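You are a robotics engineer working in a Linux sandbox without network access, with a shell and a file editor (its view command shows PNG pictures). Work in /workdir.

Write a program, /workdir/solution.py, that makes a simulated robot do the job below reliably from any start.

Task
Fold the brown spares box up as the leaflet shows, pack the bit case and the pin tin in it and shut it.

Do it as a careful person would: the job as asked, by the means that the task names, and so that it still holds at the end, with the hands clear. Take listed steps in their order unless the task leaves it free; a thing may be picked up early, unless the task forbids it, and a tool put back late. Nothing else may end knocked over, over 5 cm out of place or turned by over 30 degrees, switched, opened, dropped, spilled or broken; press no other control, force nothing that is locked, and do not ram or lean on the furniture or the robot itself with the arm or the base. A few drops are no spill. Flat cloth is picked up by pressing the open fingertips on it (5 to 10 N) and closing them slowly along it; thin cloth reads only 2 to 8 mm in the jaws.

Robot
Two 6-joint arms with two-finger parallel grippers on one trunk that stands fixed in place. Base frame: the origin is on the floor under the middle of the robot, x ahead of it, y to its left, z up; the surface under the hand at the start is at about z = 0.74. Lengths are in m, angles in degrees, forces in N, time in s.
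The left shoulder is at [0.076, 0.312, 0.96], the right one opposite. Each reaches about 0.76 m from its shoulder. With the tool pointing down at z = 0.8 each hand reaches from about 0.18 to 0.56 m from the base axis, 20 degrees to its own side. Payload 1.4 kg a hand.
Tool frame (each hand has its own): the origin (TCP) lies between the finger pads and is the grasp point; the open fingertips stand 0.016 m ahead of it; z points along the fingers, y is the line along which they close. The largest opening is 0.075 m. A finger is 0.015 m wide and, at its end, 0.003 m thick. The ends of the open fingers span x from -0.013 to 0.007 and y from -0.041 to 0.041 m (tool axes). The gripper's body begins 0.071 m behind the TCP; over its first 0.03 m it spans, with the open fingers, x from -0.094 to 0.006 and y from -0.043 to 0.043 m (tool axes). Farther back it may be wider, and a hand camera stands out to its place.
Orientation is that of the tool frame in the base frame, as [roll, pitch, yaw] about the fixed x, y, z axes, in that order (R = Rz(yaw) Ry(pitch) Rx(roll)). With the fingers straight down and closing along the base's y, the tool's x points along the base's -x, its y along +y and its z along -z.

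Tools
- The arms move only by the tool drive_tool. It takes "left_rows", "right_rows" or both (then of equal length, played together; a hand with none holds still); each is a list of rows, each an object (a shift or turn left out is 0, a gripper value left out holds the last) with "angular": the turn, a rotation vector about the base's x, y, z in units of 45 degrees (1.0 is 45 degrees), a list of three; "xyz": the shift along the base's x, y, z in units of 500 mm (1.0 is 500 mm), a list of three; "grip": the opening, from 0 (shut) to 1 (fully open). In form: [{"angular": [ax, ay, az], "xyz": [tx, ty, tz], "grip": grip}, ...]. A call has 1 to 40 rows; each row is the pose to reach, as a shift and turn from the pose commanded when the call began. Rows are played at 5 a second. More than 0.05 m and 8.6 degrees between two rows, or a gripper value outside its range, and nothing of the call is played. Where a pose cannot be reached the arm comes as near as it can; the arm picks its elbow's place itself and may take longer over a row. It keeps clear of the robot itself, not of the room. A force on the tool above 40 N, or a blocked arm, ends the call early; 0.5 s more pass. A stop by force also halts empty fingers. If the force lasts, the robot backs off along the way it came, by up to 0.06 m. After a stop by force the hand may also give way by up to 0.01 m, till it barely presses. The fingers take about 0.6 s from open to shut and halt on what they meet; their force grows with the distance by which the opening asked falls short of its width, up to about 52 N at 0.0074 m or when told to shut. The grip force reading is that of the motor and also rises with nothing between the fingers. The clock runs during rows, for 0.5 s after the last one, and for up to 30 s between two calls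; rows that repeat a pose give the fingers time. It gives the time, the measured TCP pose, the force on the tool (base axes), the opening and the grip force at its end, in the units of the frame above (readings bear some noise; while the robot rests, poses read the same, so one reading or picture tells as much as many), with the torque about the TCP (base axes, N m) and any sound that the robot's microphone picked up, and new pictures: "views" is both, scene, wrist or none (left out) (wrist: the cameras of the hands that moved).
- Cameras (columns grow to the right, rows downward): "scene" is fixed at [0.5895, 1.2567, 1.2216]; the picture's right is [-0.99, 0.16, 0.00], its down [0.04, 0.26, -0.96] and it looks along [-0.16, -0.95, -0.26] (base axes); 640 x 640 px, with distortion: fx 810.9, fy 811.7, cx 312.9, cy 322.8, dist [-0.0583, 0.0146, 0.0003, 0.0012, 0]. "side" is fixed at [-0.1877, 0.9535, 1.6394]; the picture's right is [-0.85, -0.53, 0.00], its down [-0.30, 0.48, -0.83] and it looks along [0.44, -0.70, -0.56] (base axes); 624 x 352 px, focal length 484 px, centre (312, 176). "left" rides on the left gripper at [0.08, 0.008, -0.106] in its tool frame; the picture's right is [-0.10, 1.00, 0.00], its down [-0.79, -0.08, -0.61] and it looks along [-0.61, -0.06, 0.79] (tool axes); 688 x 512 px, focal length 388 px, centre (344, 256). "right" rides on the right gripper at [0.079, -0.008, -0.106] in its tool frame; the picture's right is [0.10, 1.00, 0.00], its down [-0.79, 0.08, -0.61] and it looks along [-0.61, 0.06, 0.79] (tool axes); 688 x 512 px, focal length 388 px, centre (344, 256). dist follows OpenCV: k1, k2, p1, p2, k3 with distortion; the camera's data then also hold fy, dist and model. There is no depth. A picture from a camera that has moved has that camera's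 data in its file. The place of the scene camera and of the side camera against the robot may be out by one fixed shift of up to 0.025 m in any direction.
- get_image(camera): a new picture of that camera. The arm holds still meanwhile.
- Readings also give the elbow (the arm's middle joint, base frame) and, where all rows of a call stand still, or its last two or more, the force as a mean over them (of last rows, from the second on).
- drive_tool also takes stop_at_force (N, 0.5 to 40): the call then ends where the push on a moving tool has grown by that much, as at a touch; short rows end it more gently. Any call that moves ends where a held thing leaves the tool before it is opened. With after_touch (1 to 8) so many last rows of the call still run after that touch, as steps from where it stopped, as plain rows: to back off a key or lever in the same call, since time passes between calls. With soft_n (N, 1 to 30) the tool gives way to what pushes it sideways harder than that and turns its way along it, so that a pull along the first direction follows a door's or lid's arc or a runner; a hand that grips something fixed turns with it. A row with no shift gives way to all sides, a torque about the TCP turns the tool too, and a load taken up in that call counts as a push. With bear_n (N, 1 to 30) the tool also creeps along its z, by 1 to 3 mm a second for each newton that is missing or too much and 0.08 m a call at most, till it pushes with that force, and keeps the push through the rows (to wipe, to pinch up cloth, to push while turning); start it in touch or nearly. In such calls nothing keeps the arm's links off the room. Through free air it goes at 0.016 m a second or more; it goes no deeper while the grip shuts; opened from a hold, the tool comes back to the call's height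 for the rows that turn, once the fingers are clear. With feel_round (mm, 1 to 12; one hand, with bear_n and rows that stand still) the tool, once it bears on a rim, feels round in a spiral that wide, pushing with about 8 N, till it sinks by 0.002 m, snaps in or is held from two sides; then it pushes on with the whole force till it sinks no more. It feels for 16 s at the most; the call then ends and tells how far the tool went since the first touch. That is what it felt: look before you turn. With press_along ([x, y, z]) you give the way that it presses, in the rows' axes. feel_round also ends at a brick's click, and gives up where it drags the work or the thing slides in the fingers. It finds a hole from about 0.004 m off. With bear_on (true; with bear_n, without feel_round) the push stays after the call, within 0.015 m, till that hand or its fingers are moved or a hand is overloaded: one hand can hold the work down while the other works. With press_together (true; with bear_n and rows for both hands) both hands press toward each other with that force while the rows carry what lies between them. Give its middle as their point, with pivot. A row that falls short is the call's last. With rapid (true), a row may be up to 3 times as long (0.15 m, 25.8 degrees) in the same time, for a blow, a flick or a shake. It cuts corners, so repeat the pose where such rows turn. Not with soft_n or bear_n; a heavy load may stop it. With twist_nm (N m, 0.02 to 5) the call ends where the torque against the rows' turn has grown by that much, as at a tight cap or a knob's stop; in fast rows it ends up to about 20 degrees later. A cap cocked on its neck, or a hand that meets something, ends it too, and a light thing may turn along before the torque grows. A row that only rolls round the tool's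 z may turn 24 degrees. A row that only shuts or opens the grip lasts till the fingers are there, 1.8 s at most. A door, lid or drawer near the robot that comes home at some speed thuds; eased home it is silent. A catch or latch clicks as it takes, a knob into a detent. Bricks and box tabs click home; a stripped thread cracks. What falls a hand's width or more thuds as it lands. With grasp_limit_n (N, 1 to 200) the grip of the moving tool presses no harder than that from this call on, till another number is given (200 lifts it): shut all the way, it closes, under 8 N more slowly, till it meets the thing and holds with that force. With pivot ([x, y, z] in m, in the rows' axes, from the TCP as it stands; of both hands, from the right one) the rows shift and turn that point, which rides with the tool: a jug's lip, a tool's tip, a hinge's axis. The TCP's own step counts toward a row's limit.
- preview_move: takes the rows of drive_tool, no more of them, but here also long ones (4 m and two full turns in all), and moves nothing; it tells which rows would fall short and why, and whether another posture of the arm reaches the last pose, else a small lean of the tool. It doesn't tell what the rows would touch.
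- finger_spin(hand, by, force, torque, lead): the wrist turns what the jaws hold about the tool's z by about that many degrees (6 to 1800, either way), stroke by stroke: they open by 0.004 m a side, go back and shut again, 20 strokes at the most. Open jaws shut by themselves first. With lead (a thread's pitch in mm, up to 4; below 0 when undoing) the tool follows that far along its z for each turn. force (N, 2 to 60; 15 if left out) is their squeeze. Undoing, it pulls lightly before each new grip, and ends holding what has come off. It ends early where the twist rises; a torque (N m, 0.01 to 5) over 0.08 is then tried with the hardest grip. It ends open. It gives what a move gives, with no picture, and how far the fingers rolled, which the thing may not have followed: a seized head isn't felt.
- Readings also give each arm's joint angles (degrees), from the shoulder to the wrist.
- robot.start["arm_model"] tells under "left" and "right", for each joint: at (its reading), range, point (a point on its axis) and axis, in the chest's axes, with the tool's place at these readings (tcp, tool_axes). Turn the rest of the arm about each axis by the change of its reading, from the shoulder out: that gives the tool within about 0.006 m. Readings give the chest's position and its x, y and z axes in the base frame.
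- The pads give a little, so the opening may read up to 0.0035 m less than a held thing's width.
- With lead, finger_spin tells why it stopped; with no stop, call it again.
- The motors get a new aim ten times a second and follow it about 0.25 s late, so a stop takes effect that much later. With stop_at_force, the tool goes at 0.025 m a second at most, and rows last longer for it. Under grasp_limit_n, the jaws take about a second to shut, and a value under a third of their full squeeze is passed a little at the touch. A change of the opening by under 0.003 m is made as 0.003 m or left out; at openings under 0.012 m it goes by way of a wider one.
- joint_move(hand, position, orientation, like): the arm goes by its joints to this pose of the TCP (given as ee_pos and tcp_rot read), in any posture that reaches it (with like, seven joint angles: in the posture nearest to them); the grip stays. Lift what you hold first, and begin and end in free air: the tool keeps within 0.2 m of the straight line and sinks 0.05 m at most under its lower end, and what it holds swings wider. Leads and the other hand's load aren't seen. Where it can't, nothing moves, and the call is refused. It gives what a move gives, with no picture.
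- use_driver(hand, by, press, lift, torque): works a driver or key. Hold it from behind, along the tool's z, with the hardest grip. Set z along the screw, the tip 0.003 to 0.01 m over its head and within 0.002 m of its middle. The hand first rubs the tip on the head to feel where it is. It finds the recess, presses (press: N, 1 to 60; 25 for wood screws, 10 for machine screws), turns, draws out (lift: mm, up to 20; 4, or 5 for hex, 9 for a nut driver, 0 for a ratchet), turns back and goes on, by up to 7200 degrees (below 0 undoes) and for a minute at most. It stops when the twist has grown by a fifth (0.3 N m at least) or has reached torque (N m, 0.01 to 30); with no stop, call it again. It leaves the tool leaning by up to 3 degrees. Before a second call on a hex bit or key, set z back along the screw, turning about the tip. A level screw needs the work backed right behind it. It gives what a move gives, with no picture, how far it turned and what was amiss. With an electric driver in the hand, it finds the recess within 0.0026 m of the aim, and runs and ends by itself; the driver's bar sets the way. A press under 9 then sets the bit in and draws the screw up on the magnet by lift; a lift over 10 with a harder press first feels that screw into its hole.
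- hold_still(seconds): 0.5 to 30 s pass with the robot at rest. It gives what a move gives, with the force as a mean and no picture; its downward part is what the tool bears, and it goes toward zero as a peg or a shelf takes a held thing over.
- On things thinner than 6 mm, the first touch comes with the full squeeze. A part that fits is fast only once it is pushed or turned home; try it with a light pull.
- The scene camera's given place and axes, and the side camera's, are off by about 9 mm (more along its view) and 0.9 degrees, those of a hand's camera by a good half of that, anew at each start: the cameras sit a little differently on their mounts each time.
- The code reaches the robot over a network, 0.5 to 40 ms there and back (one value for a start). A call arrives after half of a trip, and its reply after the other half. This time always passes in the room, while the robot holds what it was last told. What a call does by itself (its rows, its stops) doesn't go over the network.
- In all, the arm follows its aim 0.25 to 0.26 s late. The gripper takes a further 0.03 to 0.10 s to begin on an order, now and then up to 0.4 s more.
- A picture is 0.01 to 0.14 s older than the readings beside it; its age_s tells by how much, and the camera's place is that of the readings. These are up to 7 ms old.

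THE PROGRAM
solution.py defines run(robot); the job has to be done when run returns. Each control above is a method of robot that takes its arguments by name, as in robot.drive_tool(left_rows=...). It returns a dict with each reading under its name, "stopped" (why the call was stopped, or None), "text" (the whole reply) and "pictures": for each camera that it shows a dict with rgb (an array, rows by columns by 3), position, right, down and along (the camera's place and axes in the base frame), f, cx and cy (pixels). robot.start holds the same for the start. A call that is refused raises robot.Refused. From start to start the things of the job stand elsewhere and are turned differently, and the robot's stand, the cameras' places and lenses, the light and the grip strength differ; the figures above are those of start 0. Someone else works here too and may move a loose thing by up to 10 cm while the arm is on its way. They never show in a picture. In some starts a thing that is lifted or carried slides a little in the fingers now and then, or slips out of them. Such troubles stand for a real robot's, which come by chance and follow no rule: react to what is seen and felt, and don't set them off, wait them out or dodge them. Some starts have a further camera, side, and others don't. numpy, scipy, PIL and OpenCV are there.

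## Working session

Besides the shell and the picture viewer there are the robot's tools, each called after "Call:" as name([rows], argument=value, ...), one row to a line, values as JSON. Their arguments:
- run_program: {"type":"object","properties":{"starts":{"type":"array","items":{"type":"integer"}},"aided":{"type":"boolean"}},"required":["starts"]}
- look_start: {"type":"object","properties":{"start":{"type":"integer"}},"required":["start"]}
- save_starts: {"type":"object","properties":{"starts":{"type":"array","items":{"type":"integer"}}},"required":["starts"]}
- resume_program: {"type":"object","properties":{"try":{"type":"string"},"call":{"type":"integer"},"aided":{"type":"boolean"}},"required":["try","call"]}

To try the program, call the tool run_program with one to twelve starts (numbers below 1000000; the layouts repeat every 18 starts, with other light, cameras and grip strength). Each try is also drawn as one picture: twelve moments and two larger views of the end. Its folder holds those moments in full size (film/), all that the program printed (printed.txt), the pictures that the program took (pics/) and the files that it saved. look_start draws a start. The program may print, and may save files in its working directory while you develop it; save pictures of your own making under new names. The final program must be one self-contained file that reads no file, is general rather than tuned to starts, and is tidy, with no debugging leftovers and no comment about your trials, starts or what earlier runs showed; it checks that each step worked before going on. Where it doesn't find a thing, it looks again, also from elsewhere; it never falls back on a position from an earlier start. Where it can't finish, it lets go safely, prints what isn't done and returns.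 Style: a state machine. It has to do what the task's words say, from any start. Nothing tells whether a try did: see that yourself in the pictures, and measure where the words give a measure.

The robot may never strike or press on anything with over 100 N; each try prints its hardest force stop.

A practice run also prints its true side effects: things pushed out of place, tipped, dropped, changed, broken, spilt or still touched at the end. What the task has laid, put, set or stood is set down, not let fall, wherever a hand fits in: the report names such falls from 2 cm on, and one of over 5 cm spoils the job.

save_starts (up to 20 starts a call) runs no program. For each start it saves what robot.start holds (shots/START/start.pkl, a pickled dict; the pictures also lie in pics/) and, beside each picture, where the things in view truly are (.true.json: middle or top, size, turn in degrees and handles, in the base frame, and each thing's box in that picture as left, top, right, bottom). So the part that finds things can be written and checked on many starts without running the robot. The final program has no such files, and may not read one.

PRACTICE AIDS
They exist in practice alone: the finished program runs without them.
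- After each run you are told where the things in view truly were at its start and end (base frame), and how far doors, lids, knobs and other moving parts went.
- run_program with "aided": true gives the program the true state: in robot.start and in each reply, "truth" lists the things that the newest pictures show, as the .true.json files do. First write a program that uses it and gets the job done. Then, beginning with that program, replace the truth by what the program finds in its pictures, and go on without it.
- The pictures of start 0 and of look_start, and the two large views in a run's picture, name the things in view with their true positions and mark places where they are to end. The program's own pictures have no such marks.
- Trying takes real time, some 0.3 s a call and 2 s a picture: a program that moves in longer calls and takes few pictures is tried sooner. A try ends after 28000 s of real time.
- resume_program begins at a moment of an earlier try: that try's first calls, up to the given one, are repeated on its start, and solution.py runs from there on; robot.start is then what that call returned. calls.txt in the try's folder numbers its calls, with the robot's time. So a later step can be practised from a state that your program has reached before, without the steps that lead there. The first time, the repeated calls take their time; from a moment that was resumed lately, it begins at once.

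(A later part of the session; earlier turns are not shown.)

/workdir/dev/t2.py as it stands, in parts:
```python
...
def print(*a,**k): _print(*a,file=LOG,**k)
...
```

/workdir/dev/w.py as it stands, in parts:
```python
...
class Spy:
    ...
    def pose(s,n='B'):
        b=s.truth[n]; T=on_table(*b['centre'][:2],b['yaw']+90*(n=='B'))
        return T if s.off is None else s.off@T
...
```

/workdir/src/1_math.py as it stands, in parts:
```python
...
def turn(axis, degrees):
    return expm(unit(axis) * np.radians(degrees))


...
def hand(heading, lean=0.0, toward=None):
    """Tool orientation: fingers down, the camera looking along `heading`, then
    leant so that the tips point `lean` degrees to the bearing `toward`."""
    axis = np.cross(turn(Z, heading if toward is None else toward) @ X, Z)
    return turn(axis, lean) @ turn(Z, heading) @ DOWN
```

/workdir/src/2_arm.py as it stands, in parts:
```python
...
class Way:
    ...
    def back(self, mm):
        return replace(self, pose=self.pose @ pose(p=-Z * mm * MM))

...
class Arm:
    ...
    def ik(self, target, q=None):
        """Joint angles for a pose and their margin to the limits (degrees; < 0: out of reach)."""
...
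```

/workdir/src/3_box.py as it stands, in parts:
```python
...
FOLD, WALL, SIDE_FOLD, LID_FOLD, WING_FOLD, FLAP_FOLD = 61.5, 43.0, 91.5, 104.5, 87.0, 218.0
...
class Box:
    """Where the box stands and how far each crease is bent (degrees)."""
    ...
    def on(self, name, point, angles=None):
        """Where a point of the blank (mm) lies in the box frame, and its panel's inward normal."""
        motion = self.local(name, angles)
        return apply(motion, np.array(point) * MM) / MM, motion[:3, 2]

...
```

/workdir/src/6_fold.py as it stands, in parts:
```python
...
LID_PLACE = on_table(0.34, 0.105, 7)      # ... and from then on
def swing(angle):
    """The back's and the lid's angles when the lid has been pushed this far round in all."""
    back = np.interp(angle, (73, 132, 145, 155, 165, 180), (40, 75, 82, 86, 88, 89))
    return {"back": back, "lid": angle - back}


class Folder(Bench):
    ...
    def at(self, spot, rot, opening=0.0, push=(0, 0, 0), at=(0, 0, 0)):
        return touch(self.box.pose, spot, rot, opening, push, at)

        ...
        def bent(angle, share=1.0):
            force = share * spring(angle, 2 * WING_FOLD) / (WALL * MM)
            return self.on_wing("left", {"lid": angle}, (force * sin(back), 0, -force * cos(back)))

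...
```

Call:
resume_program(try="075_start12", call=248, aided=true)

```text
start 12: the program ran to its end; ended at 732 s after 115 calls; force stops 0; side effects: none; picture: runs/086_start12/film.png
truly, at the start (base frame, m): brown spares box middle [0.295, 0.058, 0.741], turned -96.0 degrees; bit case middle [0.466, -0.145, 0.749], turned 157.0 degrees; brown spares box inside top [0.297, 0.058, 0.743], turned -96.0 degrees; pin tin middle [0.35, 0.321, 0.749], turned 86.0 degrees; box leaflet middle [0.427, -0.424, 0.873], turned -83.0 degrees; brown spares box left side middle [0.307, 0.17, 0.741], turned to 0.0 degrees (shut 90.0, open 0.0); brown spares box left back ear middle [0.389, 0.162, 0.741], turned to 0.0 degrees (shut 90.0, open 0.0); brown spares box left front ear middle [0.222, 0.179, 0.741], turned to -0.0 degrees (shut 90.0, open 0.0); brown spares box left lid wing middle [0.469, 0.143, 0.741], turned to 0.0 degrees (shut 90.0, open 0.0); brown spares box back wall middle [0.378, 0.049, 0.741], turned to -0.0 degrees (shut 90.0, open 0.0); brown spares box front wall middle [0.212, 0.066, 0.741], turned to -0.0 degrees (shut 90.0, open 0.0); brown spares box lid middle [0.456, 0.041, 0.741], turned to -0.0 degrees (shut 90.0, open 0.0); brown spares box wall top middle [0.188, 0.069, 0.741], turned to -0.0 degrees (shut 90.0, open 0.0); brown spares box inner wall middle [0.163, 0.072, 0.741], turned to 0.0 degrees (shut 90.0, open 0.0); brown spares box lid flap middle [0.529, 0.034, 0.741], turned to 0.0 degrees (shut 90.0, open 0.0); brown spares box right side middle [0.284, -0.055, 0.741], turned to 0.0 degrees (shut 90.0, open 0.0)
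truly, at the end (base frame, m): brown spares box middle [0.342, 0.111, 0.741], turned -81.0 degrees; bit case middle [0.347, 0.081, 0.752], turned -171.0 degrees; brown spares box inside top [0.343, 0.111, 0.743], turned -81.0 degrees; pin tin middle [0.34, 0.15, 0.752], turned 8.0 degrees; brown spares box left lid wing middle [0.423, 0.213, 0.831], turned to 85.0 degrees (shut 90.0, open 0.0); brown spares box lid flap middle [0.454, 0.128, 0.89], turned to 62.2 degrees (shut 90.0, open 0.0); brown spares box right lid wing middle [0.449, 0.04, 0.831], turned to 92.5 degrees (shut 90.0, open 0.0); brown spares box right side middle [0.355, 0.02, 0.763], turned to 88.5 degrees (shut 90.0, open 0.0); brown spares box left side middle [0.328, 0.202, 0.763], turned to 88.5 degrees (shut 90.0, open 0.0); brown spares box lid middle [0.451, 0.127, 0.824], turned to 32.6 degrees (shut 90.0, open 0.0); brown spares box wall top middle [0.284, 0.102, 0.785], turned to 75.8 degrees (shut 90.0, open 0.0); brown spares box left back ear middle [0.389, 0.187, 0.764], turned to 89.9 degrees (shut 90.0, open 0.0); brown spares box right back ear middle [0.409, 0.053, 0.764], turned to 91.1 degrees (shut 90.0, open 0.0); brown spares box inner wall middle [0.288, 0.103, 0.765], turned to 102.9 degrees (shut 90.0, open 0.0); brown spares box front wall middle [0.281, 0.102, 0.763], turned to 89.5 degrees (shut 90.0, open 0.0); brown spares box back wall middle [0.419, 0.123, 0.756], turned to 40.9 degrees (shut 90.0, open 0.0)
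truly, parts that move: brown spares box left side turns from 90 (shut) to 0 (open) degrees: 0 at the start, 0 to 88.6 on the way, 88.5 at the end; brown spares box left back ear turns from 90 (shut) to 0 (open) degrees: 0 at the start, 0 to 90 on the way, 89.9 at the end; brown spares box left front ear turns from 90 (shut) to 0 (open) degrees: -0 at the start, -0 to 89.5 on the way, 89.5 at the end; brown spares box left lid wing turns from 90 (shut) to 0 (open) degrees: 0 at the start, -0.2 to 148.3 on the way, 85 at the end; brown spares box back wall turns from 90 (shut) to 0 (open) degrees: -0 at the start, -0 to 44.6 on the way, 40.9 at the end; brown spares box front wall turns from 90 (shut) to 0 (open) degrees: -0 at the start, -0 to 89.9 on the way, 89.5 at the end; brown spares box lid turns from 90 (shut) to 0 (open) degrees: -0 at the start, -0 to 35.4 on the way, 32.6 at the end; brown spares box wall top turns from 90 (shut) to 0 (open) degrees: -0 at the start, -0 to 77.1 on the way, 75.8 at the end
calls 363 real 390 troubles 1   trouble: the right hand cannot reach
```

```bash
cd /workdir; cat $(ls -d runs/*|tail -1)/log.txt | cut -c1-150
```

```text
== #248 t=490 real=0 bc [ 457.7 -151.6] err[ 1.3 -3.6] -1 pt [345.6 370.2] err[-1.4  1.6] -0
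put the box in place
  #250 l [-10.8  92.7  87.7] F[ 1 -2  0] w30.0/0  box[-1 1 -0]
  #252 l [-10.6  92.5  24.6] F[ 0 -1  0] w30.0/0  box[-1 1 -0]
  #253 l [-11.7  93.9  23. ] F[0 0 0] w2.0/54  box[-2 2 -0]
  #254 l [  2.2 117.3  22.5] F[0 0 0] w2.0/54  box[13 25 1]
  #255 l [-8.3 92.6 24.1] F[0 1 0] w30.0/0  box[0 2 0]
  #256 l [-11.1  94.6  93.9] F[ 0  0 -1] w30.0/0  box[0 2 0]
   refine 348 0.98
  #259 t=514 saw [339.4 107.3] 7.4 box[0 -0 -0]  
== #259 t=514 real=25 bc [ 457.7 -151.6] err[ 1.3 -3.6] -1 pt [345.6 370.2] err[-1.4  1.6] -0
fold the left wing in
  #260 r [131.5 -96.9 147. ] F[-1  0  0] w51.9/0  box[0 -0 -0]
  #262 r [123.2 -56.3 125.4] F[-6 -1  0] w51.9/0  box[0 -0 -0]
  #263 r [125.5 -54.8 125.4] F[1 0 0] w2.3/54  box[-1 -0 -0] t1
  #264 bw=44 l=30 box[-9 -4 -0] t25
  #265 l [124.7 134.3 130.3] F[0 0 0] w49.9/0  box[-15 -4 -0] t25
  #266 l [116.2 108.2 100.3] F[-1  0  1] w49.9/0  box[-15 -4 -0] t25
  #267 l [114.4 108.5  99.5] F[0 0 0] w2.0/54 llw=-0 box[-14 -4 -0] t25
  #268 l [ 99.5  64.6 103.4] F[-1 -1  0] w2.0/54 llw=136 lf=-2 box[-14 -5 -0] t24
  #269 l [110.7 137.1 142.2] F[ 1 -1  0] w35.1/0 llw=77 lf=-0 box[-13 -5 -0] t24
  #270 l [109.6 113.3 103.2] F[-2 -1  1] w35.1/0  box[-13 -5 -0] t24
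  #271 l [110.5  67.  100. ] F[0 4 0] w11.3/3 r [110.7  59.2  99.5] F[ 0 -5  0] w2.3/54 llw=148 box[-14 -8 -0] t24
  #272 r [124.7 -58.6 123.3] F[ 0 -1 -1] w2.3/54 llw=85 box[-12 -7 -0] t24
  #273 r [163.  -56.7  31. ] F[-2  0  0] w2.3/54 bw=43 box[-6 -0 1]
  #274 r [131.8 -96.3 146.5] F[-1  1  0] w30.0/0  box[0 -0 1]
   refine 341 0.99
  #277 t=562 saw [340.  106.6] 7.8 box[-0 0 1] back=42/43 lid=31/31 lw=92/85 
== #277 t=562 real=122 bc [ 455.8 -151.6] err[ 3.  -2.9] -1 pt [345.6 370.2] err[-1.4  1.6] -0
fold the right wing in
  #278 l [126.1  97.5 146.4] F[0 0 1] w49.1/0  box[-0 0 1]
  #280 l [120.9  57.3 126.8] F[1 1 0] w49.1/0  box[-0 0 1]
  #281 l [120.4  56.9 126.7] F[0 0 1] w2.3/54  box[-1 -0 1]
  #283 r [ 124.1 -132.9  132.6] F[ 0  1 -1] w49.9/0  box[-13 -1 1] t27
  #284 r [ 116.5 -107.2  105.2] F[ 0 -1  1] w49.9/0  box[-13 -1 1] t27
  #285 r [ 115.7 -107.6  103.4] F[0 0 1] w2.0/54  box[-14 -2 1] t27
  #286 r [102.  -76.3 109.3] F[-4 -5  1] w2.3/54 lf=-9 rlw=138 box[-22 -3 3] t26
  #287 r [ 110.4 -135.6  145.7] F[-1  0  0] w35.1/0 lf=0 rlw=78 box[-20 -0 1] t26
  #288 r [ 110.  -112.2  106.3] F[-1  0  0] w35.1/0  box[-20 -0 1] t26
  #289 r [111.9 -61.1 104.7] F[ 1 -2  0] w11.3/2 l [109.7 -60.6 103.3] F[0 2 0] w2.3/54 rlw=164 box[-13 1 1] t26
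  #290 l [119.5  57.8 125.9] F[-1 -1  0] w2.3/54 bw=44 rlw=93 box[-15 2 1] t25
  #291 l [161.1  57.7  32.4] F[-1 -1  1] w2.3/54  box[-5 -1 1]
  #292 l [127.   97.8 147.6] F[-2 -1  0] w30.0/0  box[2 -1 1]
   refine 337 1.0
  #295 t=610 saw [342.3 106.4] 7.8 box[-1 -0 1] back=43/44 lid=31/30 rw=91/93 
== #295 t=610 real=232 bc [ 456.1 -150.7] err[ 3.1 -3.7] -1 pt [345.6 370.2] err[-1.4  1.6] -0
fold the flap in
  #296 r [-58.1 -49.7  89.6] F[1 0 0] w35.1/0  box[-1 -0 1]
  #298 r [-56.5 -49.9  26. ] F[ 0 -1  0] w35.1/0  box[-1 -0 1]
  #299 r [-57.3 -49.7  25.2] F[0 0 2] w9.0/27  box[-0 1 1]
  #300 r [-59.9 -48.9  25. ] F[2 0 2] w9.0/28  box[-1 -0 -0]
  #301 r [-63.1 -49.   24.9] F[1 1 3] w9.0/27  box[-1 -1 0] t11
  #304 l=32 box[-1 -1 0] t11
  #305 l [150.3  41.6 115. ] F[-1  1  1] w2.0/54 r [-57.8 -52.3  22.7] F[-1  0 10] w9.0/27 bw=24 l=30 lf=110 box[1 -1 -1]
  #306 bw=41 l=33 lf=62 box[1 -1 0]
  #308 r [-57.  -50.4  25.5] F[-1  0  0] w34.7/0 wt=76 box[1 -1 0]
  #309 r [-57.7 -51.1  93.5] F[ 0  1 -1] w34.7/0  box[1 -1 0]
   refine 362 0.97
  #312 t=646 saw [341.4 104.3] 7.4 box[-1 -0 -0] back=40/41 lid=34/33 flap=65/62 
== #312 t=646 real=296 bc [ 459.5 -152.5] err[-0.7 -3.6] -1 pt [345.6 370.2] err[-1.4  1.6] -0
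pack the bit case
  #314 r [  87.7 -269.9   79.4] F[0 0 1] w71.8/0  box[-1 -0 -0]
  #316 r [  83.4 -275.6    8.1] F[0 0 0] w71.8/0  box[-1 -0 -0]
  #317 r [  83.7 -275.4    8.1] F[0 0 0] w45.6/26  box[-1 -0 -0]
  #318 r [  79.7 -277.5   16.5] F[ 0  0 -1] w45.6/26  box[-1 -0 -0]
  #319 r [ -23.  -214.9   19.2] F[ 1  0 -1] w45.6/26  box[-1 -0 -0]
  #320 r [ -20.1 -213.1    8.5] F[-1  0  0] w45.6/26  box[-1 -0 -0]
  #321 r [ -18.9 -211.5   79.1] F[ 1  1 -1] w65.5/0  box[-1 -0 -0]
   refine 373 0.94
  #325 t=670 saw [339.9 103.9] 7.2 box[1 0 0]  
== #325 t=670 real=323 bc [ 347.3 -104.3] err[-1.3 -2.7] -0 pt [345.6 370.2] err[-1.4  1.6] -0
pack the bit case
  #327 r [ -17.6 -208.1   75.1] F[-2 -1  0] w74.5/0  box[1 0 0]
  #329 r [ -18.1 -215.3    7.2] F[0 0 0] w74.5/0  box[1 0 0]
  #330 r [ -19.3 -215.5    5.3] F[-1  0 -1] w45.6/27  box[1 0 0]
  #331 r [ -21.7 -216.7   17.5] F[-1  0 -1] w45.6/26  box[1 0 0]
  #332 r [   9.2 -155.6   20.4] F[0 0 1] w45.2/32  box[1 0 0]
  #333 r [   9.2 -154.8   58.4] F[ 1 -1 -2] w45.2/32  box[1 0 0]
  #334 r [ -9.3 -34.8  56.8] F[-1 -1 -1] w45.2/32  box[1 0 0]
  #335 r [ -0.1 -36.   39.4] F[-1 -1 -1] w45.2/32  box[1 0 0]
  #336 r [  2.5 -33.8  12.4] F[1 0 1] w45.2/32  box[1 0 0]
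  #337 r [  2.  -35.1  78.3] F[ 0  0 -1] w65.5/0  box[1 0 0]
   refine 352 0.91
  #341 t=694 saw [341.5 103.4] 6.6 box[-1 1 1]  
== #341 t=694 real=352 bc [346.1  72.7] err[-1.   1.3] 1 pt [345.6 370.2] err[-1.4  1.6] -0
pack the pin tin
  #343 l [ 34.7 265.5  73.9] F[-1 -1  1] w71.8/0  box[-1 1 1]
  #345 l [ 33.2 266.4   6.5] F[-1 -1  0] w71.8/0  box[-1 1 1]
  #346 l [ 31.6 266.2   4.5] F[0 1 0] w41.3/26  box[-1 1 1]
  #347 l [ 31.4 267.2  17.8] F[ 0  0 -2] w41.3/26  box[-1 1 1]
  #348 l [  8.2 155.3  18.1] F[ 1  1 -1] w41.3/26  box[-1 1 1]
  #349 l [  9.  154.7  57.2] F[1 1 0] w41.3/26  box[-1 1 1]
  #350 l [-10.5  37.2  57.7] F[0 1 0] w41.3/26  box[-1 1 1]
  #351 l [-0.1 37.7 40.1] F[-1  0 -1] w41.3/26  box[-1 1 1]
  #352 l [-1.1 39.4  8.2] F[-1  1  1] w41.3/26  box[-1 1 1]
  #353 l [ 0.1 38.9 77.7] F[-1  1  0] w61.6/0  box[-1 1 1]
   refine 348 0.99
  #357 t=724 saw [340.7 104.7] 7.2 box[-0 -1 0]  
== #357 t=724 real=383 bc [347.   71.3] err[-1.8  2.9] 1 pt [341.1 143.4] err[1.2 0.2] -0
shut the lid
  trouble: the right hand cannot reach
```

```bash
cd /workdir; cat > /tmp/b.py <<'E'
__name__='x'; exec(open('/tmp/a.py').read())
A={**ang,'back':41,'lid':33}
for v,sl,ln in product((-5,-45),(30,42,52),(0,12)):
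  o=[]
  for dx,dy,dq in ((0,0,0),(.02,0,0),(.012,.015,-5),(-.02,0,0)):
    J.box=Box(pose(p=(dx,dy,0))@LID_PLACE@pose(turn(Z,dq))).bent(A)
    lid,_=J.box.on('lid',(FLAP_FOLD-22,v,-28),swing(74))
    w=J.at(lid,turn(Y,-ln)@hand(90,sl),72,at=(3,-36,0))
    o.append('/'.join('%.0f'%J.rig['right'].ik(x.pose)[1] for x in (w.back(70),w)))
  print(v,sl,ln,o)
E
python3 /tmp/b.py
```

```text
-5 30 0 ['-90/20', '-90/-90', '-90/-90', '20/30']
-5 30 12 ['43/49', '39/45', '43/48', '46/53']
-5 42 0 ['35/44', '29/38', '39/47', '40/49']
-5 42 12 ['58/60', '55/59', '61/63', '59/61']
-5 52 0 ['42/45', '41/44', '45/48', '42/45']
-5 52 12 ['47/51', '46/50', '51/54', '48/52']
-45 30 0 ['18/29', '-90/21', '20/30', '24/35']
-45 30 12 ['45/53', '42/49', '46/53', '48/56']
-45 42 0 ['35/46', '30/40', '40/50', '39/50']
-45 42 12 ['55/58', '55/57', '59/61', '56/59']
-45 52 0 ['40/43', '39/42', '42/45', '40/43']
-45 52 12 ['44/48', '44/47', '48/52', '45/49']
```

```bash
cd /workdir; ls src dev; wc -l src/*; cat src/6_fold.py
```

```text
dev:
6_fold_forks.py
6_fold_twist.py
__pycache__
b.sh
calfit.py
cfg.py
collect.py
d.py
dry.py
dry2.py
e.py
flat.py
go.sh
kin.py
lib0.py
mk.sh
mont.py
off.py
ov.py
p1_math.py
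p2_arm.py
p3_box.py
prev.py
split.py
steps.py
t1.py
t2.py
top.py
w.py
x.py
x_rig.py
z.py

src:
1_math.py
2_arm.py
3_box.py
4_see.py
5_base.py
6_fold.py
7_pack.py
8_job.py
  126 src/1_math.py
  238 src/2_arm.py
  118 src/3_box.py
  196 src/4_see.py
  246 src/5_base.py
  463 src/6_fold.py
  161 src/7_pack.py
  123 src/8_job.py
 1671 total
# ---------------------------------------------------------------- folding

TRAY_PLACE = on_table(0.384, 0.075)       # where the box stands while its sides and front are folded up, ...
ROLL_PLACE = on_table(0.395, 0.075)       # ... while the front is rolled over, ...
LID_PLACE = on_table(0.34, 0.105, 7)      # ... and from then on


def swing(angle):
    """The back's and the lid's angles when the lid has been pushed this far round in all."""
    back = np.interp(angle, (73, 132, 145, 155, 165, 180), (40, 75, 82, 86, 88, 89))
    return {"back": back, "lid": angle - back}


class Folder(Bench):
    """The moves that fold the box. Creases spring back, so each is bent too far and held there."""

    def at(self, spot, rot, opening=0.0, push=(0, 0, 0), at=(0, 0, 0)):
        return touch(self.box.pose, spot, rot, opening, push, at)

    def reached(self, side):
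        """Where the hand's working point has got to, in the box frame (mm)."""
        return apply(inv(self.box.pose) @ self.rig[side].tool, self.rig[side].way.point) / MM

    def tipping(self, point, axis, degrees):
        """The motion that turns the box about a line of its own frame."""
        return self.box.pose @ about(np.array(point) * MM, axis, degrees) @ inv(self.box.pose)

    def on_base(self, side, v):
        e = SIDES[side]
        return self.at((0, v, CARD), hand(-e * 25, 22, -e * 65))

    def beside(self, side, v, z, lean=35, push=(0, 0, 0)):
        e = SIDES[side]
        return self.at((0, e * v, z), hand(0, lean, -e * 80), push=push)

    def hold_down(self, side, way, newtons):
        self.travel({side: way.up(77)})
        self.play({side: [way.up(12)]}, 0.2)
        self.play({side: [way, way.pressing(newtons)]}, 0.06)

    def let_go(self, side, opening=35):
        way = self.risen(side)
        self.play({side: [way, way.opened(opening)]}, grasp_limit_n=FULL_GRIP)
        self.lift(side)

    def grip(self, side, thickness, newtons=FULL_GRIP):
        """Shut the jaws on card."""
        self.play({side: [self.rig[side].way.opened(0)]}, hold=0.6, grasp_limit_n=newtons)
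        if not thickness - 2.6 < self.rig[side].opening < thickness + 5:
            raise Trouble(f"the {side} hand has missed the card")

    def shift(self, side, way, goal):
        """Slide the box to the goal with the hand that grips it. Gives the hand's new waypoint."""
        way = way.moved(goal @ inv(self.box.pose))
        self.play({side: [way.pressing(1)]}, 0.06, 15, 0.4)
        self.box = self.box.at(goal)
        return way

    def drag(self, goal):
        """Slide the box to the goal under two fingers that stand on its base."""
        start, avoid = self.box.pose, self.obstacles()
        midway = turn(Z, -yaw_of(blend(start, goal, 0.5)))

        def finger(side, ahead, spread):
            spots = [apply(where, midway @ (ahead, SIDES[side] * spread, CARD) * MM) for where in (start, goal)]
            for lean in (15, 5, 25, 35, 45):
                rot = turn(X, -SIDES[side] * 5) @ hand(0, lean, self.rig[side].facing(np.mean(spots, 0)) / 2)
                a, b = (touch(pose(p=spot), (0, 0, 0), rot) for spot in spots)
                if self.fits(side, [a.up(60), a, b, b.up(60)]) and self.fits(side, [a.up(60), a.up(14)], avoid):
                    return a, b

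        for spread, ahead in product((70, 55), (0, 35, -35)):
            ends = {side: finger(side, ahead, spread) for side in SIDES}
            if all(ends.values()):
                break
        else:
            raise Trouble("the box is out of reach")
        self.approach({side: a.up(60) for side, (a, b) in ends.items()})
        self.haul(ends, 11)
        self.lift(*SIDES, by=45)
        self.box = self.box.at(goal)

    def lift_side(self, side):
        """Pinch a flat side's edge against a finger that stands on the base, and tip it up."""
        e, width = SIDES[side], 135 - SIDE_FOLD

        def pinch(tilt, span, opening, v=66):
            rot = turn(X, e * tilt) @ hand(0, 0.6 * max(0, tilt - 10) - 1)
            return self.at((0, e * v, CARD), rot, opening, (0, 0, -22), (3, -e * span / 2, 0))

        first = pinch(-4, WIDE, WIDE, 64)
        self.approach({side: first.pressing(0).up(67), OTHER[side]: self.beside(OTHER[side], 170, 130, 15)})
        self.play({side: [first.pressing(0).up(12)]}, 0.15)
        self.play({side: [first.pressing(0).up(1), first]}, 0.05)
        self.play({side: [pinch(tilt, 68, 50) for tilt in (-4, -4, *np.arange(-4, -0.9, 0.5))]}, 0.05, hold=0,
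                  grasp_limit_n=15)
        inside, path = self.rig[side].opening - width, []
        for angle in range(4, 60, 4):
            edge = inside + width * cos(angle), width * sin(angle) - CARD / 2
            if bearing(edge) < 24:
                tilt = bearing(edge)
                path.append(pinch(tilt, np.hypot(*edge), 50))
        self.play({side: path}, 0.08, 25, 0.6)
        wide = pinch(tilt, WIDE, WIDE)
        self.play({side: [wide, wide.pressing(0), wide.pressing(0).up(7), pinch(0, WIDE, WIDE).pressing(0).up(57)]},
                  grasp_limit_n=FULL_GRIP)

    def fold_side(self, side):
        e, other = SIDES[side], OTHER[side]

        def arc(angle, newtons=0.0, radius=30.0):
            c, s = cos(angle), sin(angle)
            return self.beside(side, SIDE_FOLD + radius * c + 3 * s, CARD / 2 + radius * s - 3 * c,
                               push=(0, -e * newtons * s, newtons * c))

        hold = self.on_base(other, e * 5)
        self.approach({side: self.beside(side, 130, 70, 15), other: hold.up(77)})
        self.play({side: [self.beside(side, 152, 25)], other: [hold.up(17)]}, 0.2)
        self.play({side: [self.beside(side, 145, 12), self.beside(side, 138, 2.5)],
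                   other: [hold, hold.pressing(18)]}, 0.06)
        self.play({side: [self.beside(side, 131, 3), arc(12, 1, 38)]
                   + [arc(a, min(5, a / 8), max(30, 40 - a / 5)) for a in (*range(20, 136, 8), 138)]}, 0.05, hold=4)
        self.play({side: [arc(a) for a in range(135, 55, -15)] + [self.beside(side, 120, 60)]})
        self.lift(side, other)

    def on_ear(self, side, end, angle, radius):
        """The spot low on an ear's outside where a fingertip pushes it, and the push's direction."""
        name, k = f"{side} {end} ear", 1 if end == "back" else -1
        return self.box.on(name, (k * (EAR_FOLD + radius), SIDES[side] * 107, -6), {name: angle, side + " side": 82})

    def fold_back_ear(self, side):
        """Push the ear round with the inner finger, and squeeze it against the side."""
        e = SIDES[side]

        def jaws(spot, angle, opening, push=(0, 0, 0)):
            rot = turn(X, -e * np.interp(angle, (40, 85), (31, 0))) @ hand(e * np.interp(angle, (10, 75), (55, 0)), 5, 0)
            return self.at(spot, rot, opening, push, (0, -e * opening / 2, 0))

        def ear(angle, newtons=0.0):
            spot, normal = self.on_ear(side, "back", angle, 36)
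            return jaws(spot, angle, np.interp(angle, (45, 80), (0, 117 - e * spot[1])), normal * newtons)

        self.play({side: [ear(-25).up(60), ear(-25)]}, 0.15)
        self.play({side: [ear(a, 2.2 * (a > 0)) for a in range(-25, 76, 10)]}, 0.06, hold=0)
        self.play({side: [ear(a, 2) for a in range(85, 126, 10)]}, 0.06, hold=0)
        self.play({side: [jaws((37, e * 76, 18), 125, 16)]}, 0.02, hold=3)
        self.play({side: [ear(a) for a in range(120, 74, -15)] + [ear(75).up(60)]})

    def fold_front_ear(self, side):
        e = SIDES[side]

        def ear(angle, newtons=0.0):
            lean, toward, radius = (np.interp(angle, (0, 45, 90, 135), values) for values in
                                    ((38, 31, 20, 12), (100, 66, 32, 35), (42, 41, 39, 36)))
            spot, normal = self.on_ear(side, "front", angle, radius)
            return self.at(spot, hand(-e * (110 + max(0, angle) / 9), lean, -e * toward), push=normal * newtons)

        self.play({side: [self.at((-60, e * 150, 110), hand(-e * 70, 20, -e * 90)), ear(-25).up(60), ear(-25)]}, 0.15)
        self.play({side: [ear(a, 2.6 * (a > 0)) for a in (*range(-25, 136, 12), 138)]}, 0.07, hold=3)
        self.play({side: [ear(a) for a in range(135, 44, -15)] + [ear(45).up(60)]}, 0.12)

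    def fold_ears(self, side, ends):
        """Fold the side's ears at these ends in, and push the side upright again."""
        e, other = SIDES[side], OTHER[side]
        hold = self.on_base(other, -e * 50)
        self.approach({side: self.beside(side, 150, 110, 15), other: hold.up(77)})
        self.hold_down(other, hold, 20)
        for end in ends:
            (self.fold_front_ear if end == "front" else self.fold_back_ear)(side)
        outside = [self.beside(side, 130, 90, 25), self.beside(side, 125, 30, 25)]
        self.play({side: outside + [self.beside(side, 92, 30, 25, (0, -2 * e, 0))]}, 0.12, hold=1.6)
        self.play({side: outside[::-1]}, 0.12)
        self.lift(other)

    def on_side(self, side, u, angle, lean):
        """The open jaws astride a standing side."""
        e = SIDES[side]
        spot, _ = self.box.on(side + " side", (u, e * 107, CARD / 2), {side + " side": angle})
        return self.at(spot, turn(X, -e * (90 - angle)) @ hand(0, lean), 30)

    def scoop(self, spot, angle, lean, push):
        """The left hand's lower finger under the left edge of a panel that has swung so far up
        (> 0: toward the robot), at this spot of the box frame."""
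        rot = turn(Y, -angle / 3.5)
        tip = spot + rot @ (10 * sin(0.7 * angle), 0, -8)
        return self.at(np.maximum(tip, (-np.inf, -np.inf, 5.5)), rot @ turn(X, -60) @ hand(0, lean), WIDE, push,
                       (0, WIDE / 2, 0))

    def raise_front(self):
        """Tilt the box by its right side, slip a finger under the front and swing that up."""
        def arc(angle, share=1.0, v=76):
            radius = 54 + 0.2 * max(0, angle - 30)
            force = share * spring(angle) / (radius * MM)
            return self.scoop((-FOLD - radius * cos(angle), v, CARD / 2 + radius * sin(angle)), -angle, -14,
                              (force * sin(angle), -share * angle / 30, force * cos(angle)))

        wall, outside = self.on_side("right", 0, self.box["right side"], 5), arc(0, 0, 114)
        self.approach({"right": wall.up(60), "left": outside.up(70)})
        self.play({"right": [wall], "left": [outside.up(10)]}, 0.15)
        self.grip("right", CARD)
        wall, pivot = wall.opened(0), self.box.on("right side", (0, -107, CARD / 2))[0]
        tilt = self.tipping((253, 0, 0), Y, 5) @ self.tipping(pivot, X, 18)
        self.play({"right": [wall.moved(tilt)], "left": [outside]}, 0.05, 15)
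        self.play({"left": [arc(0, 0)]}, 0.06)
        self.play({"right": [wall.up(5)]}, 0.04, 15)
        self.let_go("right", 30)
        self.hold_down("right", self.at((-12, -25, CARD), hand(45, 34, 80)), 24)
        self.play({"left": [arc(a) for a in (*range(15, 61, 9), 65, 71, 77, 83, 90)]}, 0.06, hold=4)
        self.play({"left": [arc(a, 0) for a in range(81, 53, -9)] + [arc(54, 0, 140), self.beside("left", 170, 110)]})
        self.lift("right")

    def roll_front(self):
        """Push the front upright, roll it over the ears, squeeze it flat and let its tabs into their slots."""
        def jaws(spot, lean, opening, finger, push):
            return self.at(spot, turn(Y, -lean) @ hand(-90, 22), opening, push, (3, finger * opening / 2, 0))

        def curl(front, roll, lean, push, opening=0.0, away=0.0):
            spot, _ = self.box.on("inner", (INNER_FOLD - 24, 36, -away - 3 * cos(roll)),
                                  {"front": front, "top": roll / 2, "inner": roll / 2})
            return jaws(spot, lean, opening, 1, push)

        def cup(front, away=0.0):
            """The jaws round a front that is rolled already, but not latched."""
            spot, normal = self.box.on("front", (-FOLD - 33, 36, -away), {"front": front})
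            way = jaws(spot, np.interp(front, (50, 88), (36, 22)), np.interp(front, (50, 88), (72, 52)), -1,
                       normal * max(0, front - 52) / 10)
            return replace(way, point=way.point * (1, -1, 1))

        def squeeze(z, opening, lean, push):
            return jaws((-64, 36, z), lean, opening, -1, push)

        wall = self.take("right", self.on_side("right", 15, self.box["right side"], 3), CARD, FULL_GRIP, ROLL_PLACE)
        self.play({"right": [way.pressing(12) for way in (wall, self.on_side("right", 15, 88, 3).opened(0))]}, 0.05, 20)
        self.look({"right side": 88, "front": self.box["front"]}, ["left"])

        front = self.box["front"]
        angles = np.linspace(front, 88, 6)
        if self.box["top"] + self.box["inner"] < 50:
            first = curl(front - 4, 0, 19, (0, 0, 0), away=12)
            moves = ([curl(a, 0, 24, (2.4 * (a - front) / (88 - front), 0, 0)) for a in angles],
                     [curl(88, a, 24, (3.8, 0, 0), 2.5 * a) for a in (5, 10, 15, 20)],
                     [curl(88, a, 23, (4.9 - a / 36, 0, (30 - a) / 8), 50) for a in range(30, 91, 10)])
        else:
            first = cup(front, 10)
            moves = ([cup(a) for a in angles],)
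        self.travel({"left": first.moved(pose(p=(-0.01, 0, 0.06)))})
        self.play({"left": [first]}, 0.12)
        for path in moves:
            self.play({"left": path}, 0.05, hold=0.4)
        if self.reached("left")[0] < -42:
            raise Trouble("the front has not rolled over")
        self.play({"left": [squeeze(28, 40, 15, (2, 0, -8)), squeeze(24, 36, 8, (1, 0, -6)),
                            squeeze(20, 33, 3, (0, 0, -4))]}, 0.04)
        self.play({"left": [squeeze(17, 26, 0, (0, 0, -3)), squeeze(15, 22, 0, (0, 0, -2)),
                            squeeze(13, 10, 0, (0, 0, -2)).opened(0)]}, 0.01, hold=1)
        self.let_go("right", 30)
        self.seat_tabs()

    def press_top(self):
        """Press the right hand's fingertips on the rolled front."""
        top = self.at((-52, -52, 47), hand(15, 30, 85))
        self.play({"right": [top.up(43), top.up(8)]})
        self.play({"right": [top.up(1), top.pressing(18)]}, 0.05, hold=0.6)

    def seat_tabs(self):
        """Squeeze and ease the rolled front under the right hand's push, until its tabs click."""
        squeezing = self.rig["left"].way.pressing(3)
        self.press_top()
        for _ in range(5):
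            self.play({"left": [squeezing.opened(14)]}, hold=1)
            if self.latched:
                break
            self.play({"left": [squeezing]}, hold=0.8)
        way = self.risen("left")
        self.play({"left": [way, way.opened(30 if self.latched else 60)]})
        self.lift(*SIDES, by=60)

    def take(self, side, way, thickness, newtons, goal):
        """Come down on a wall, grip it and slide the box to the goal. Gives the hand's waypoint."""
        self.approach({side: way.up(65)})
        self.play({side: [way]}, 0.12)
        self.grip(side, thickness, newtons)
        return self.shift(side, way.opened(0), goal)

    def grab_front(self, lean=35):
        return self.take("right", self.at((-58.3, -50, 24), hand(90, lean), 35), 3 * CARD, 16, LID_PLACE)

    def slide(self):
        """Take the box to its place by a side, which spares the front's tabs."""
        motion, avoid = LID_PLACE @ inv(self.box.pose), self.obstacles()
        for u, lean, side in product((-10, 20, -30), (5, 17, -7, 30), SIDES):
            way = self.on_side(side, u, 89, lean).up(7)
            ways = [way.up(65), way, way.moved(motion), way.moved(motion).up(65)]
            if self.fits(side, ways) and self.fits(side, [way.up(65), way.up(35)], avoid):
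                self.park(OTHER[side])
                self.take(side, way, CARD, FULL_GRIP, LID_PLACE)
                return self.let_go(side, 30)
        raise Trouble("the box is out of reach")

    def raise_back(self):
        """Tilt the box by its front, slip a finger under the lid and swing lid and back up."""
        def arc(angle, share=1.0, v=108):
            lid = min(angle / 4, 15) + max(0, angle - 105)
            force = share * (spring(angle - lid) / 0.105 if angle <= 105 else spring(lid) / 0.062)
            spot, _ = self.box.on("lid", (FOLD + 105, v, CARD / 2), {"back": angle - lid, "lid": lid})
            return self.scoop(spot, angle, 10, (-force * sin(angle), -share * angle / 60, force * cos(angle)))

        front, outside = self.grab_front(), arc(0, 0, 143)
        self.travel({"left": outside.up(70)})
        self.play({"left": [outside.up(10)], "right": [front.moved(self.tipping((-63, 0, 0), Y, -9))]}, 0.15, 30)
        self.play({"left": [outside.up(5), arc(0, 0).up(5)]}, 0.06)
        self.play({"left": [arc(15)], "right": [front.pressing(12)]}, 0.04, 15)
        self.play({"left": [arc(a) for a in (*range(20, 61, 10), *range(70, 116, 9))]}, 0.08, hold=3)
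        self.play({"left": [arc(a, 0) for a in range(105, 55, -10)] + [arc(55, 0, 160), self.beside("left", 180, 140)]})
        self.let_go("right")

    def astride(self, side, panel, spot, slant, angles=None, push=(0, 0, 0)):
        """The shut jaws on both faces of a panel, come from its far edge at a slant from the hand's side."""
        e, motion = SIDES[side], self.box.local(panel, angles)
        rot = motion[:3, :3] @ turn(Z, e * slant) @ ((0, 0, -1), (e, 0, 0), (0, -e, 0))
        return self.at(apply(motion, np.array(spot) * (1, e, 1) * MM) / MM, rot, 0, push)

    def on_wing(self, side, angles=None, push=(0, 0, 0)):
        return self.astride(side, side + " wing", (LID_FOLD + 75, WING_FOLD + 21, CARD / 2), 38, angles, push)

    def outside(self, side, way, mm):
        return way.moved(pose(p=self.box.pose[:3, 1] * SIDES[side] * mm * MM))

    def crease_lid(self):
        """Tilt the box until the left wing is in reach, and bend the lid against the back by it."""
        back, lid = self.box["back"], self.box["lid"]

        def bent(angle, share=1.0):
            force = share * spring(angle, 2 * WING_FOLD) / (WALL * MM)
            return self.on_wing("left", {"lid": angle}, (force * sin(back), 0, -force * cos(back)))

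        front, tilt = self.grab_front(), pose(p=X * 0.012) @ self.tipping((-63, 0, 0), Y, -25)
        self.play({"right": [front.moved(tilt).pressing(3)]}, 0.15)
        rot = self.on_wing("left", {"lid": lid + 8}).pose[:3, :3]
        wing = Way(tilt @ pose(rot, self.on_wing("left").pose[:3, 3]), 50)
        self.travel({"left": self.outside("left", wing, 40)})
        self.play({"left": [wing]}, 0.08)
        self.grip("left", CARD)
        self.play({"left": [bent(30)], "right": [replace(front, push=self.box.pose[:3, :3] @ (-2, 0, -12))]}, 0.08, 25)
        self.play({"left": [bent(45), bent(64)]}, 0.08, 25, 3)
        self.play({"left": [bent(52, 0.6), bent(40, 0.2), bent(32, 0)]}, 0.08, 25)
        way = self.risen("left").opened(30)
        self.play({"left": [way, way.back(50)]})
        self.let_go("right")

    def twist_wing(self, side):
        def wing(angle):
            return self.on_wing(side, {side + " wing": angle})

        first = self.on_wing(side).opened(50)
        self.travel({side: first.back(40)})
        self.play({side: [first]}, 0.08)
        self.grip(side, CARD)
        self.play({side: [wing(a) for a in np.linspace(self.box[side + " wing"], 138, 13)]}, hold=3)
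        self.play({side: [wing(a) for a in np.linspace(138, 80, 6)] + [wing(80).opened(25)]
                   + [wing(a).opened(35).back(50) for a in (80, 60, 40, 20)]})

    def squeeze_wing(self, side):
        """Push a standing wing inward with a fingertip, and squeeze it against the lid."""
        def jaws(v, before, behind, push=(0, 0), out=76):
            push = self.box.local("lid")[:3, :3] @ (0, -SIDES[side] * push[0], push[1])
            return self.astride(side, "lid", (LID_FOLD + out, v, (before - behind) / 2), 60, None,
                                push).opened(before + behind)

        hold = self.rig[OTHER[side]].way
        inward = [jaws(97, 27, 9), jaws(90, 29, 9, (1.2, 0.3)), jaws(82, 27, 4, (2.5, 0)), jaws(72, 23, 0, (3.5, 0)),
                  jaws(62, 13, 0, (3, 0))]
        against = [replace(hold, push=-way.push, point=apply(inv(hold.pose) @ way.pose, way.point)) for way in inward]
        self.play({side: [jaws(112, 27, 9)]})
        self.play({side: inward, OTHER[side]: against}, 0.04, hold=3)
        self.play({side: [jaws(62, 25, 0), jaws(62, 42, 0), jaws(62, 50, 7), jaws(112, 50, 7, out=140)],
                   OTHER[side]: [hold]}, 0.08)

    def fold_wing(self, side):
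        """Clamp the lid with the other hand and tilt the box by it into reach. A twist sets the wing
        nearly square, and a squeeze so square that it will pass inside the side."""
        other, level = OTHER[side], self.box
        tilt = self.tipping((-63, 0, 0), Y, level["back"] + level["lid"] - 100)
        hold = self.astride(other, "lid", (FLAP_FOLD - 12, 56, CARD / 2), 64)
        self.approach({other: hold.opened(50).back(44), side: self.beside(side, 130, 190, 15)})
        self.play({other: [hold.opened(50)]}, 0.08)
        self.grip(other, CARD)
        self.play({other: [hold.moved(blend(np.eye(4), tilt, s)) for s in (0.5, 1)]}, 0.08, 25)
        self.box = level.at(tilt @ level.pose)
        self.twist_wing(side)
        self.squeeze_wing(side)
        self.play({other: [hold.moved(blend(tilt, np.eye(4), s)) for s in (0.5, 1)]}, 0.08, 25)
        self.box = level.bent({side + " wing": 89})
        self.play({other: [hold.opened(30), hold.opened(30).back(44)]})

    def fold_flap(self):
        """Tilt the box until the flap is in reach, and twist that in, giving with the lid."""
        back, lid = self.box["back"], self.box["lid"]

        def flap(angle):
            give = np.clip(143 - back - lid - 0.8 * angle, 51 - back - lid, 0) / 2
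            return self.astride("left", "flap", (FLAP_FOLD + 14, 40, CARD / 2), 28,
                                {"back": back + give, "lid": lid + give, "flap": angle})

        front, tilt = self.grab_front(lean=45), self.tipping((-63, 0, 0), Y, -12)
        self.play({"right": [front.moved(tilt).pressing(3)]})
        first = flap(self.box["flap"]).moved(tilt).opened(50)
        self.travel({"left": self.outside("left", first, 65)})
        self.play({"left": [first]}, 0.08)
        self.grip("left", CARD)
        angles = np.linspace(self.box["flap"] + 18, 112, 11)
        self.play({"left": [flap(a) for a in angles], "right": [front.pressing(10)]}, hold=4)
        last = flap(62).opened(30)
        self.play({"left": [flap(a) for a in np.linspace(112, 62, 6)] + [last, last.back(50)]})
        self.lift("left", by=50)
        self.let_go("right")

    def ridge(self, angle, flap, share=0.0, away=0.0, wide=None, newtons=0.0):
        """The right hand's jaws across the ridge between lid and flap, bending the flap that far in;
        or, with `wide` (opening, lean), only the finger on the lid."""
        angles = {**swing(angle), "flap": flap}
        lid, lid_normal = self.box.on("lid", (FLAP_FOLD - 22, -5, -away - (0 if wide else 3)), angles)
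        tip, flap_normal = self.box.on("flap", (FLAP_FOLD + 21, -5, -away), angles)
        lever = (tip - self.box.on("lid", (LID_FOLD, 0, 0), angles)[0]) * MM
        fu, fz = share * np.linalg.solve([flap_normal[::2], (-lever[2], lever[0])],
                                         (0.195 * max(0, flap - 60), spring(angles["lid"], 2 * WING_FOLD)))
        opening, lean = wide or (np.linalg.norm(lid - tip), bearing((lid - tip)[::2]))
        return self.at(lid, turn(Y, -lean) @ hand(90, 30), opening, (fu, 0, fz) + newtons * lid_normal,
                       (3, -opening / 2, 0))

    def backstop(self, away=0.0, newtons=0.0):
        return self.at((68 + away, -5, 33), hand(-75, 32, -125), push=(-newtons, 0, 0))

    def shut(self):
        """Hold the box down by a corner and swing the lid over; then back it from behind,
        bend the flap in behind the front and press it home."""
        def swinging(angle, away=0.0):
            return self.ridge(angle, 62, away=away, wide=(72, 0), newtons=0.02 * (angle - rest))

        rest = self.box["back"] + self.box["lid"]
        first = swinging(rest, 16 + 45 * cos(rest))
        corner = self.at((-58, 78, 47), hand(-80, 48, -86), 4, at=(6, 0, 0))
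        self.approach({"left": corner.up(60), "right": first.back(70)})
        self.play({"left": [corner.up(8)], "right": [first]})
        self.play({"left": [corner.up(1), corner.pressing(15)]}, 0.05)
        self.play({"right": [swinging(angle) for angle in np.linspace(rest, 138, 9)]}, 0.06, hold=0.4)
        if self.reached("right")[0] > 18:
            raise Trouble("the lid has stuck")
        self.play({"left": [corner, corner.up(5).back(50)], "right": [swinging(138), swinging(142)]})
        self.play({"left": [self.beside("left", 150, 120), self.backstop(14).up(70), self.backstop(14)],
                   "right": [swinging(149)]}, 0.12)
        self.play({"left": [self.backstop()], "right": [self.ridge(149, 62, newtons=1)]}, 0.04)
        tuck = ([self.ridge(149, flap, 0.45) for flap in (70, 80, 88, 95, 100, 104)]
                + [self.ridge(angle, 104, 0.45) for angle in (152, 157, 160, 163, 165, 167)])
        self.play({"right": tuck, "left": [self.backstop(0, max(0, way.push @ self.box.pose[:3, 0] - 1))
                                           for way in tuck]}, 0.03, 15)
        home = [self.ridge(167, 104, wide=wide, newtons=2) for wide in ((42, 18), (55, 5))]
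        home += [self.ridge(angle, 90, wide=(55, 5), newtons=n) for angle, n in ((174, 3), (179, 3), (179, 4.5))]
        self.play({"right": home, "left": [self.backstop(0, 1)]}, 0.03, 15, 2)
        self.play({"left": [self.backstop(8)]})
        self.lift(*SIDES)
```

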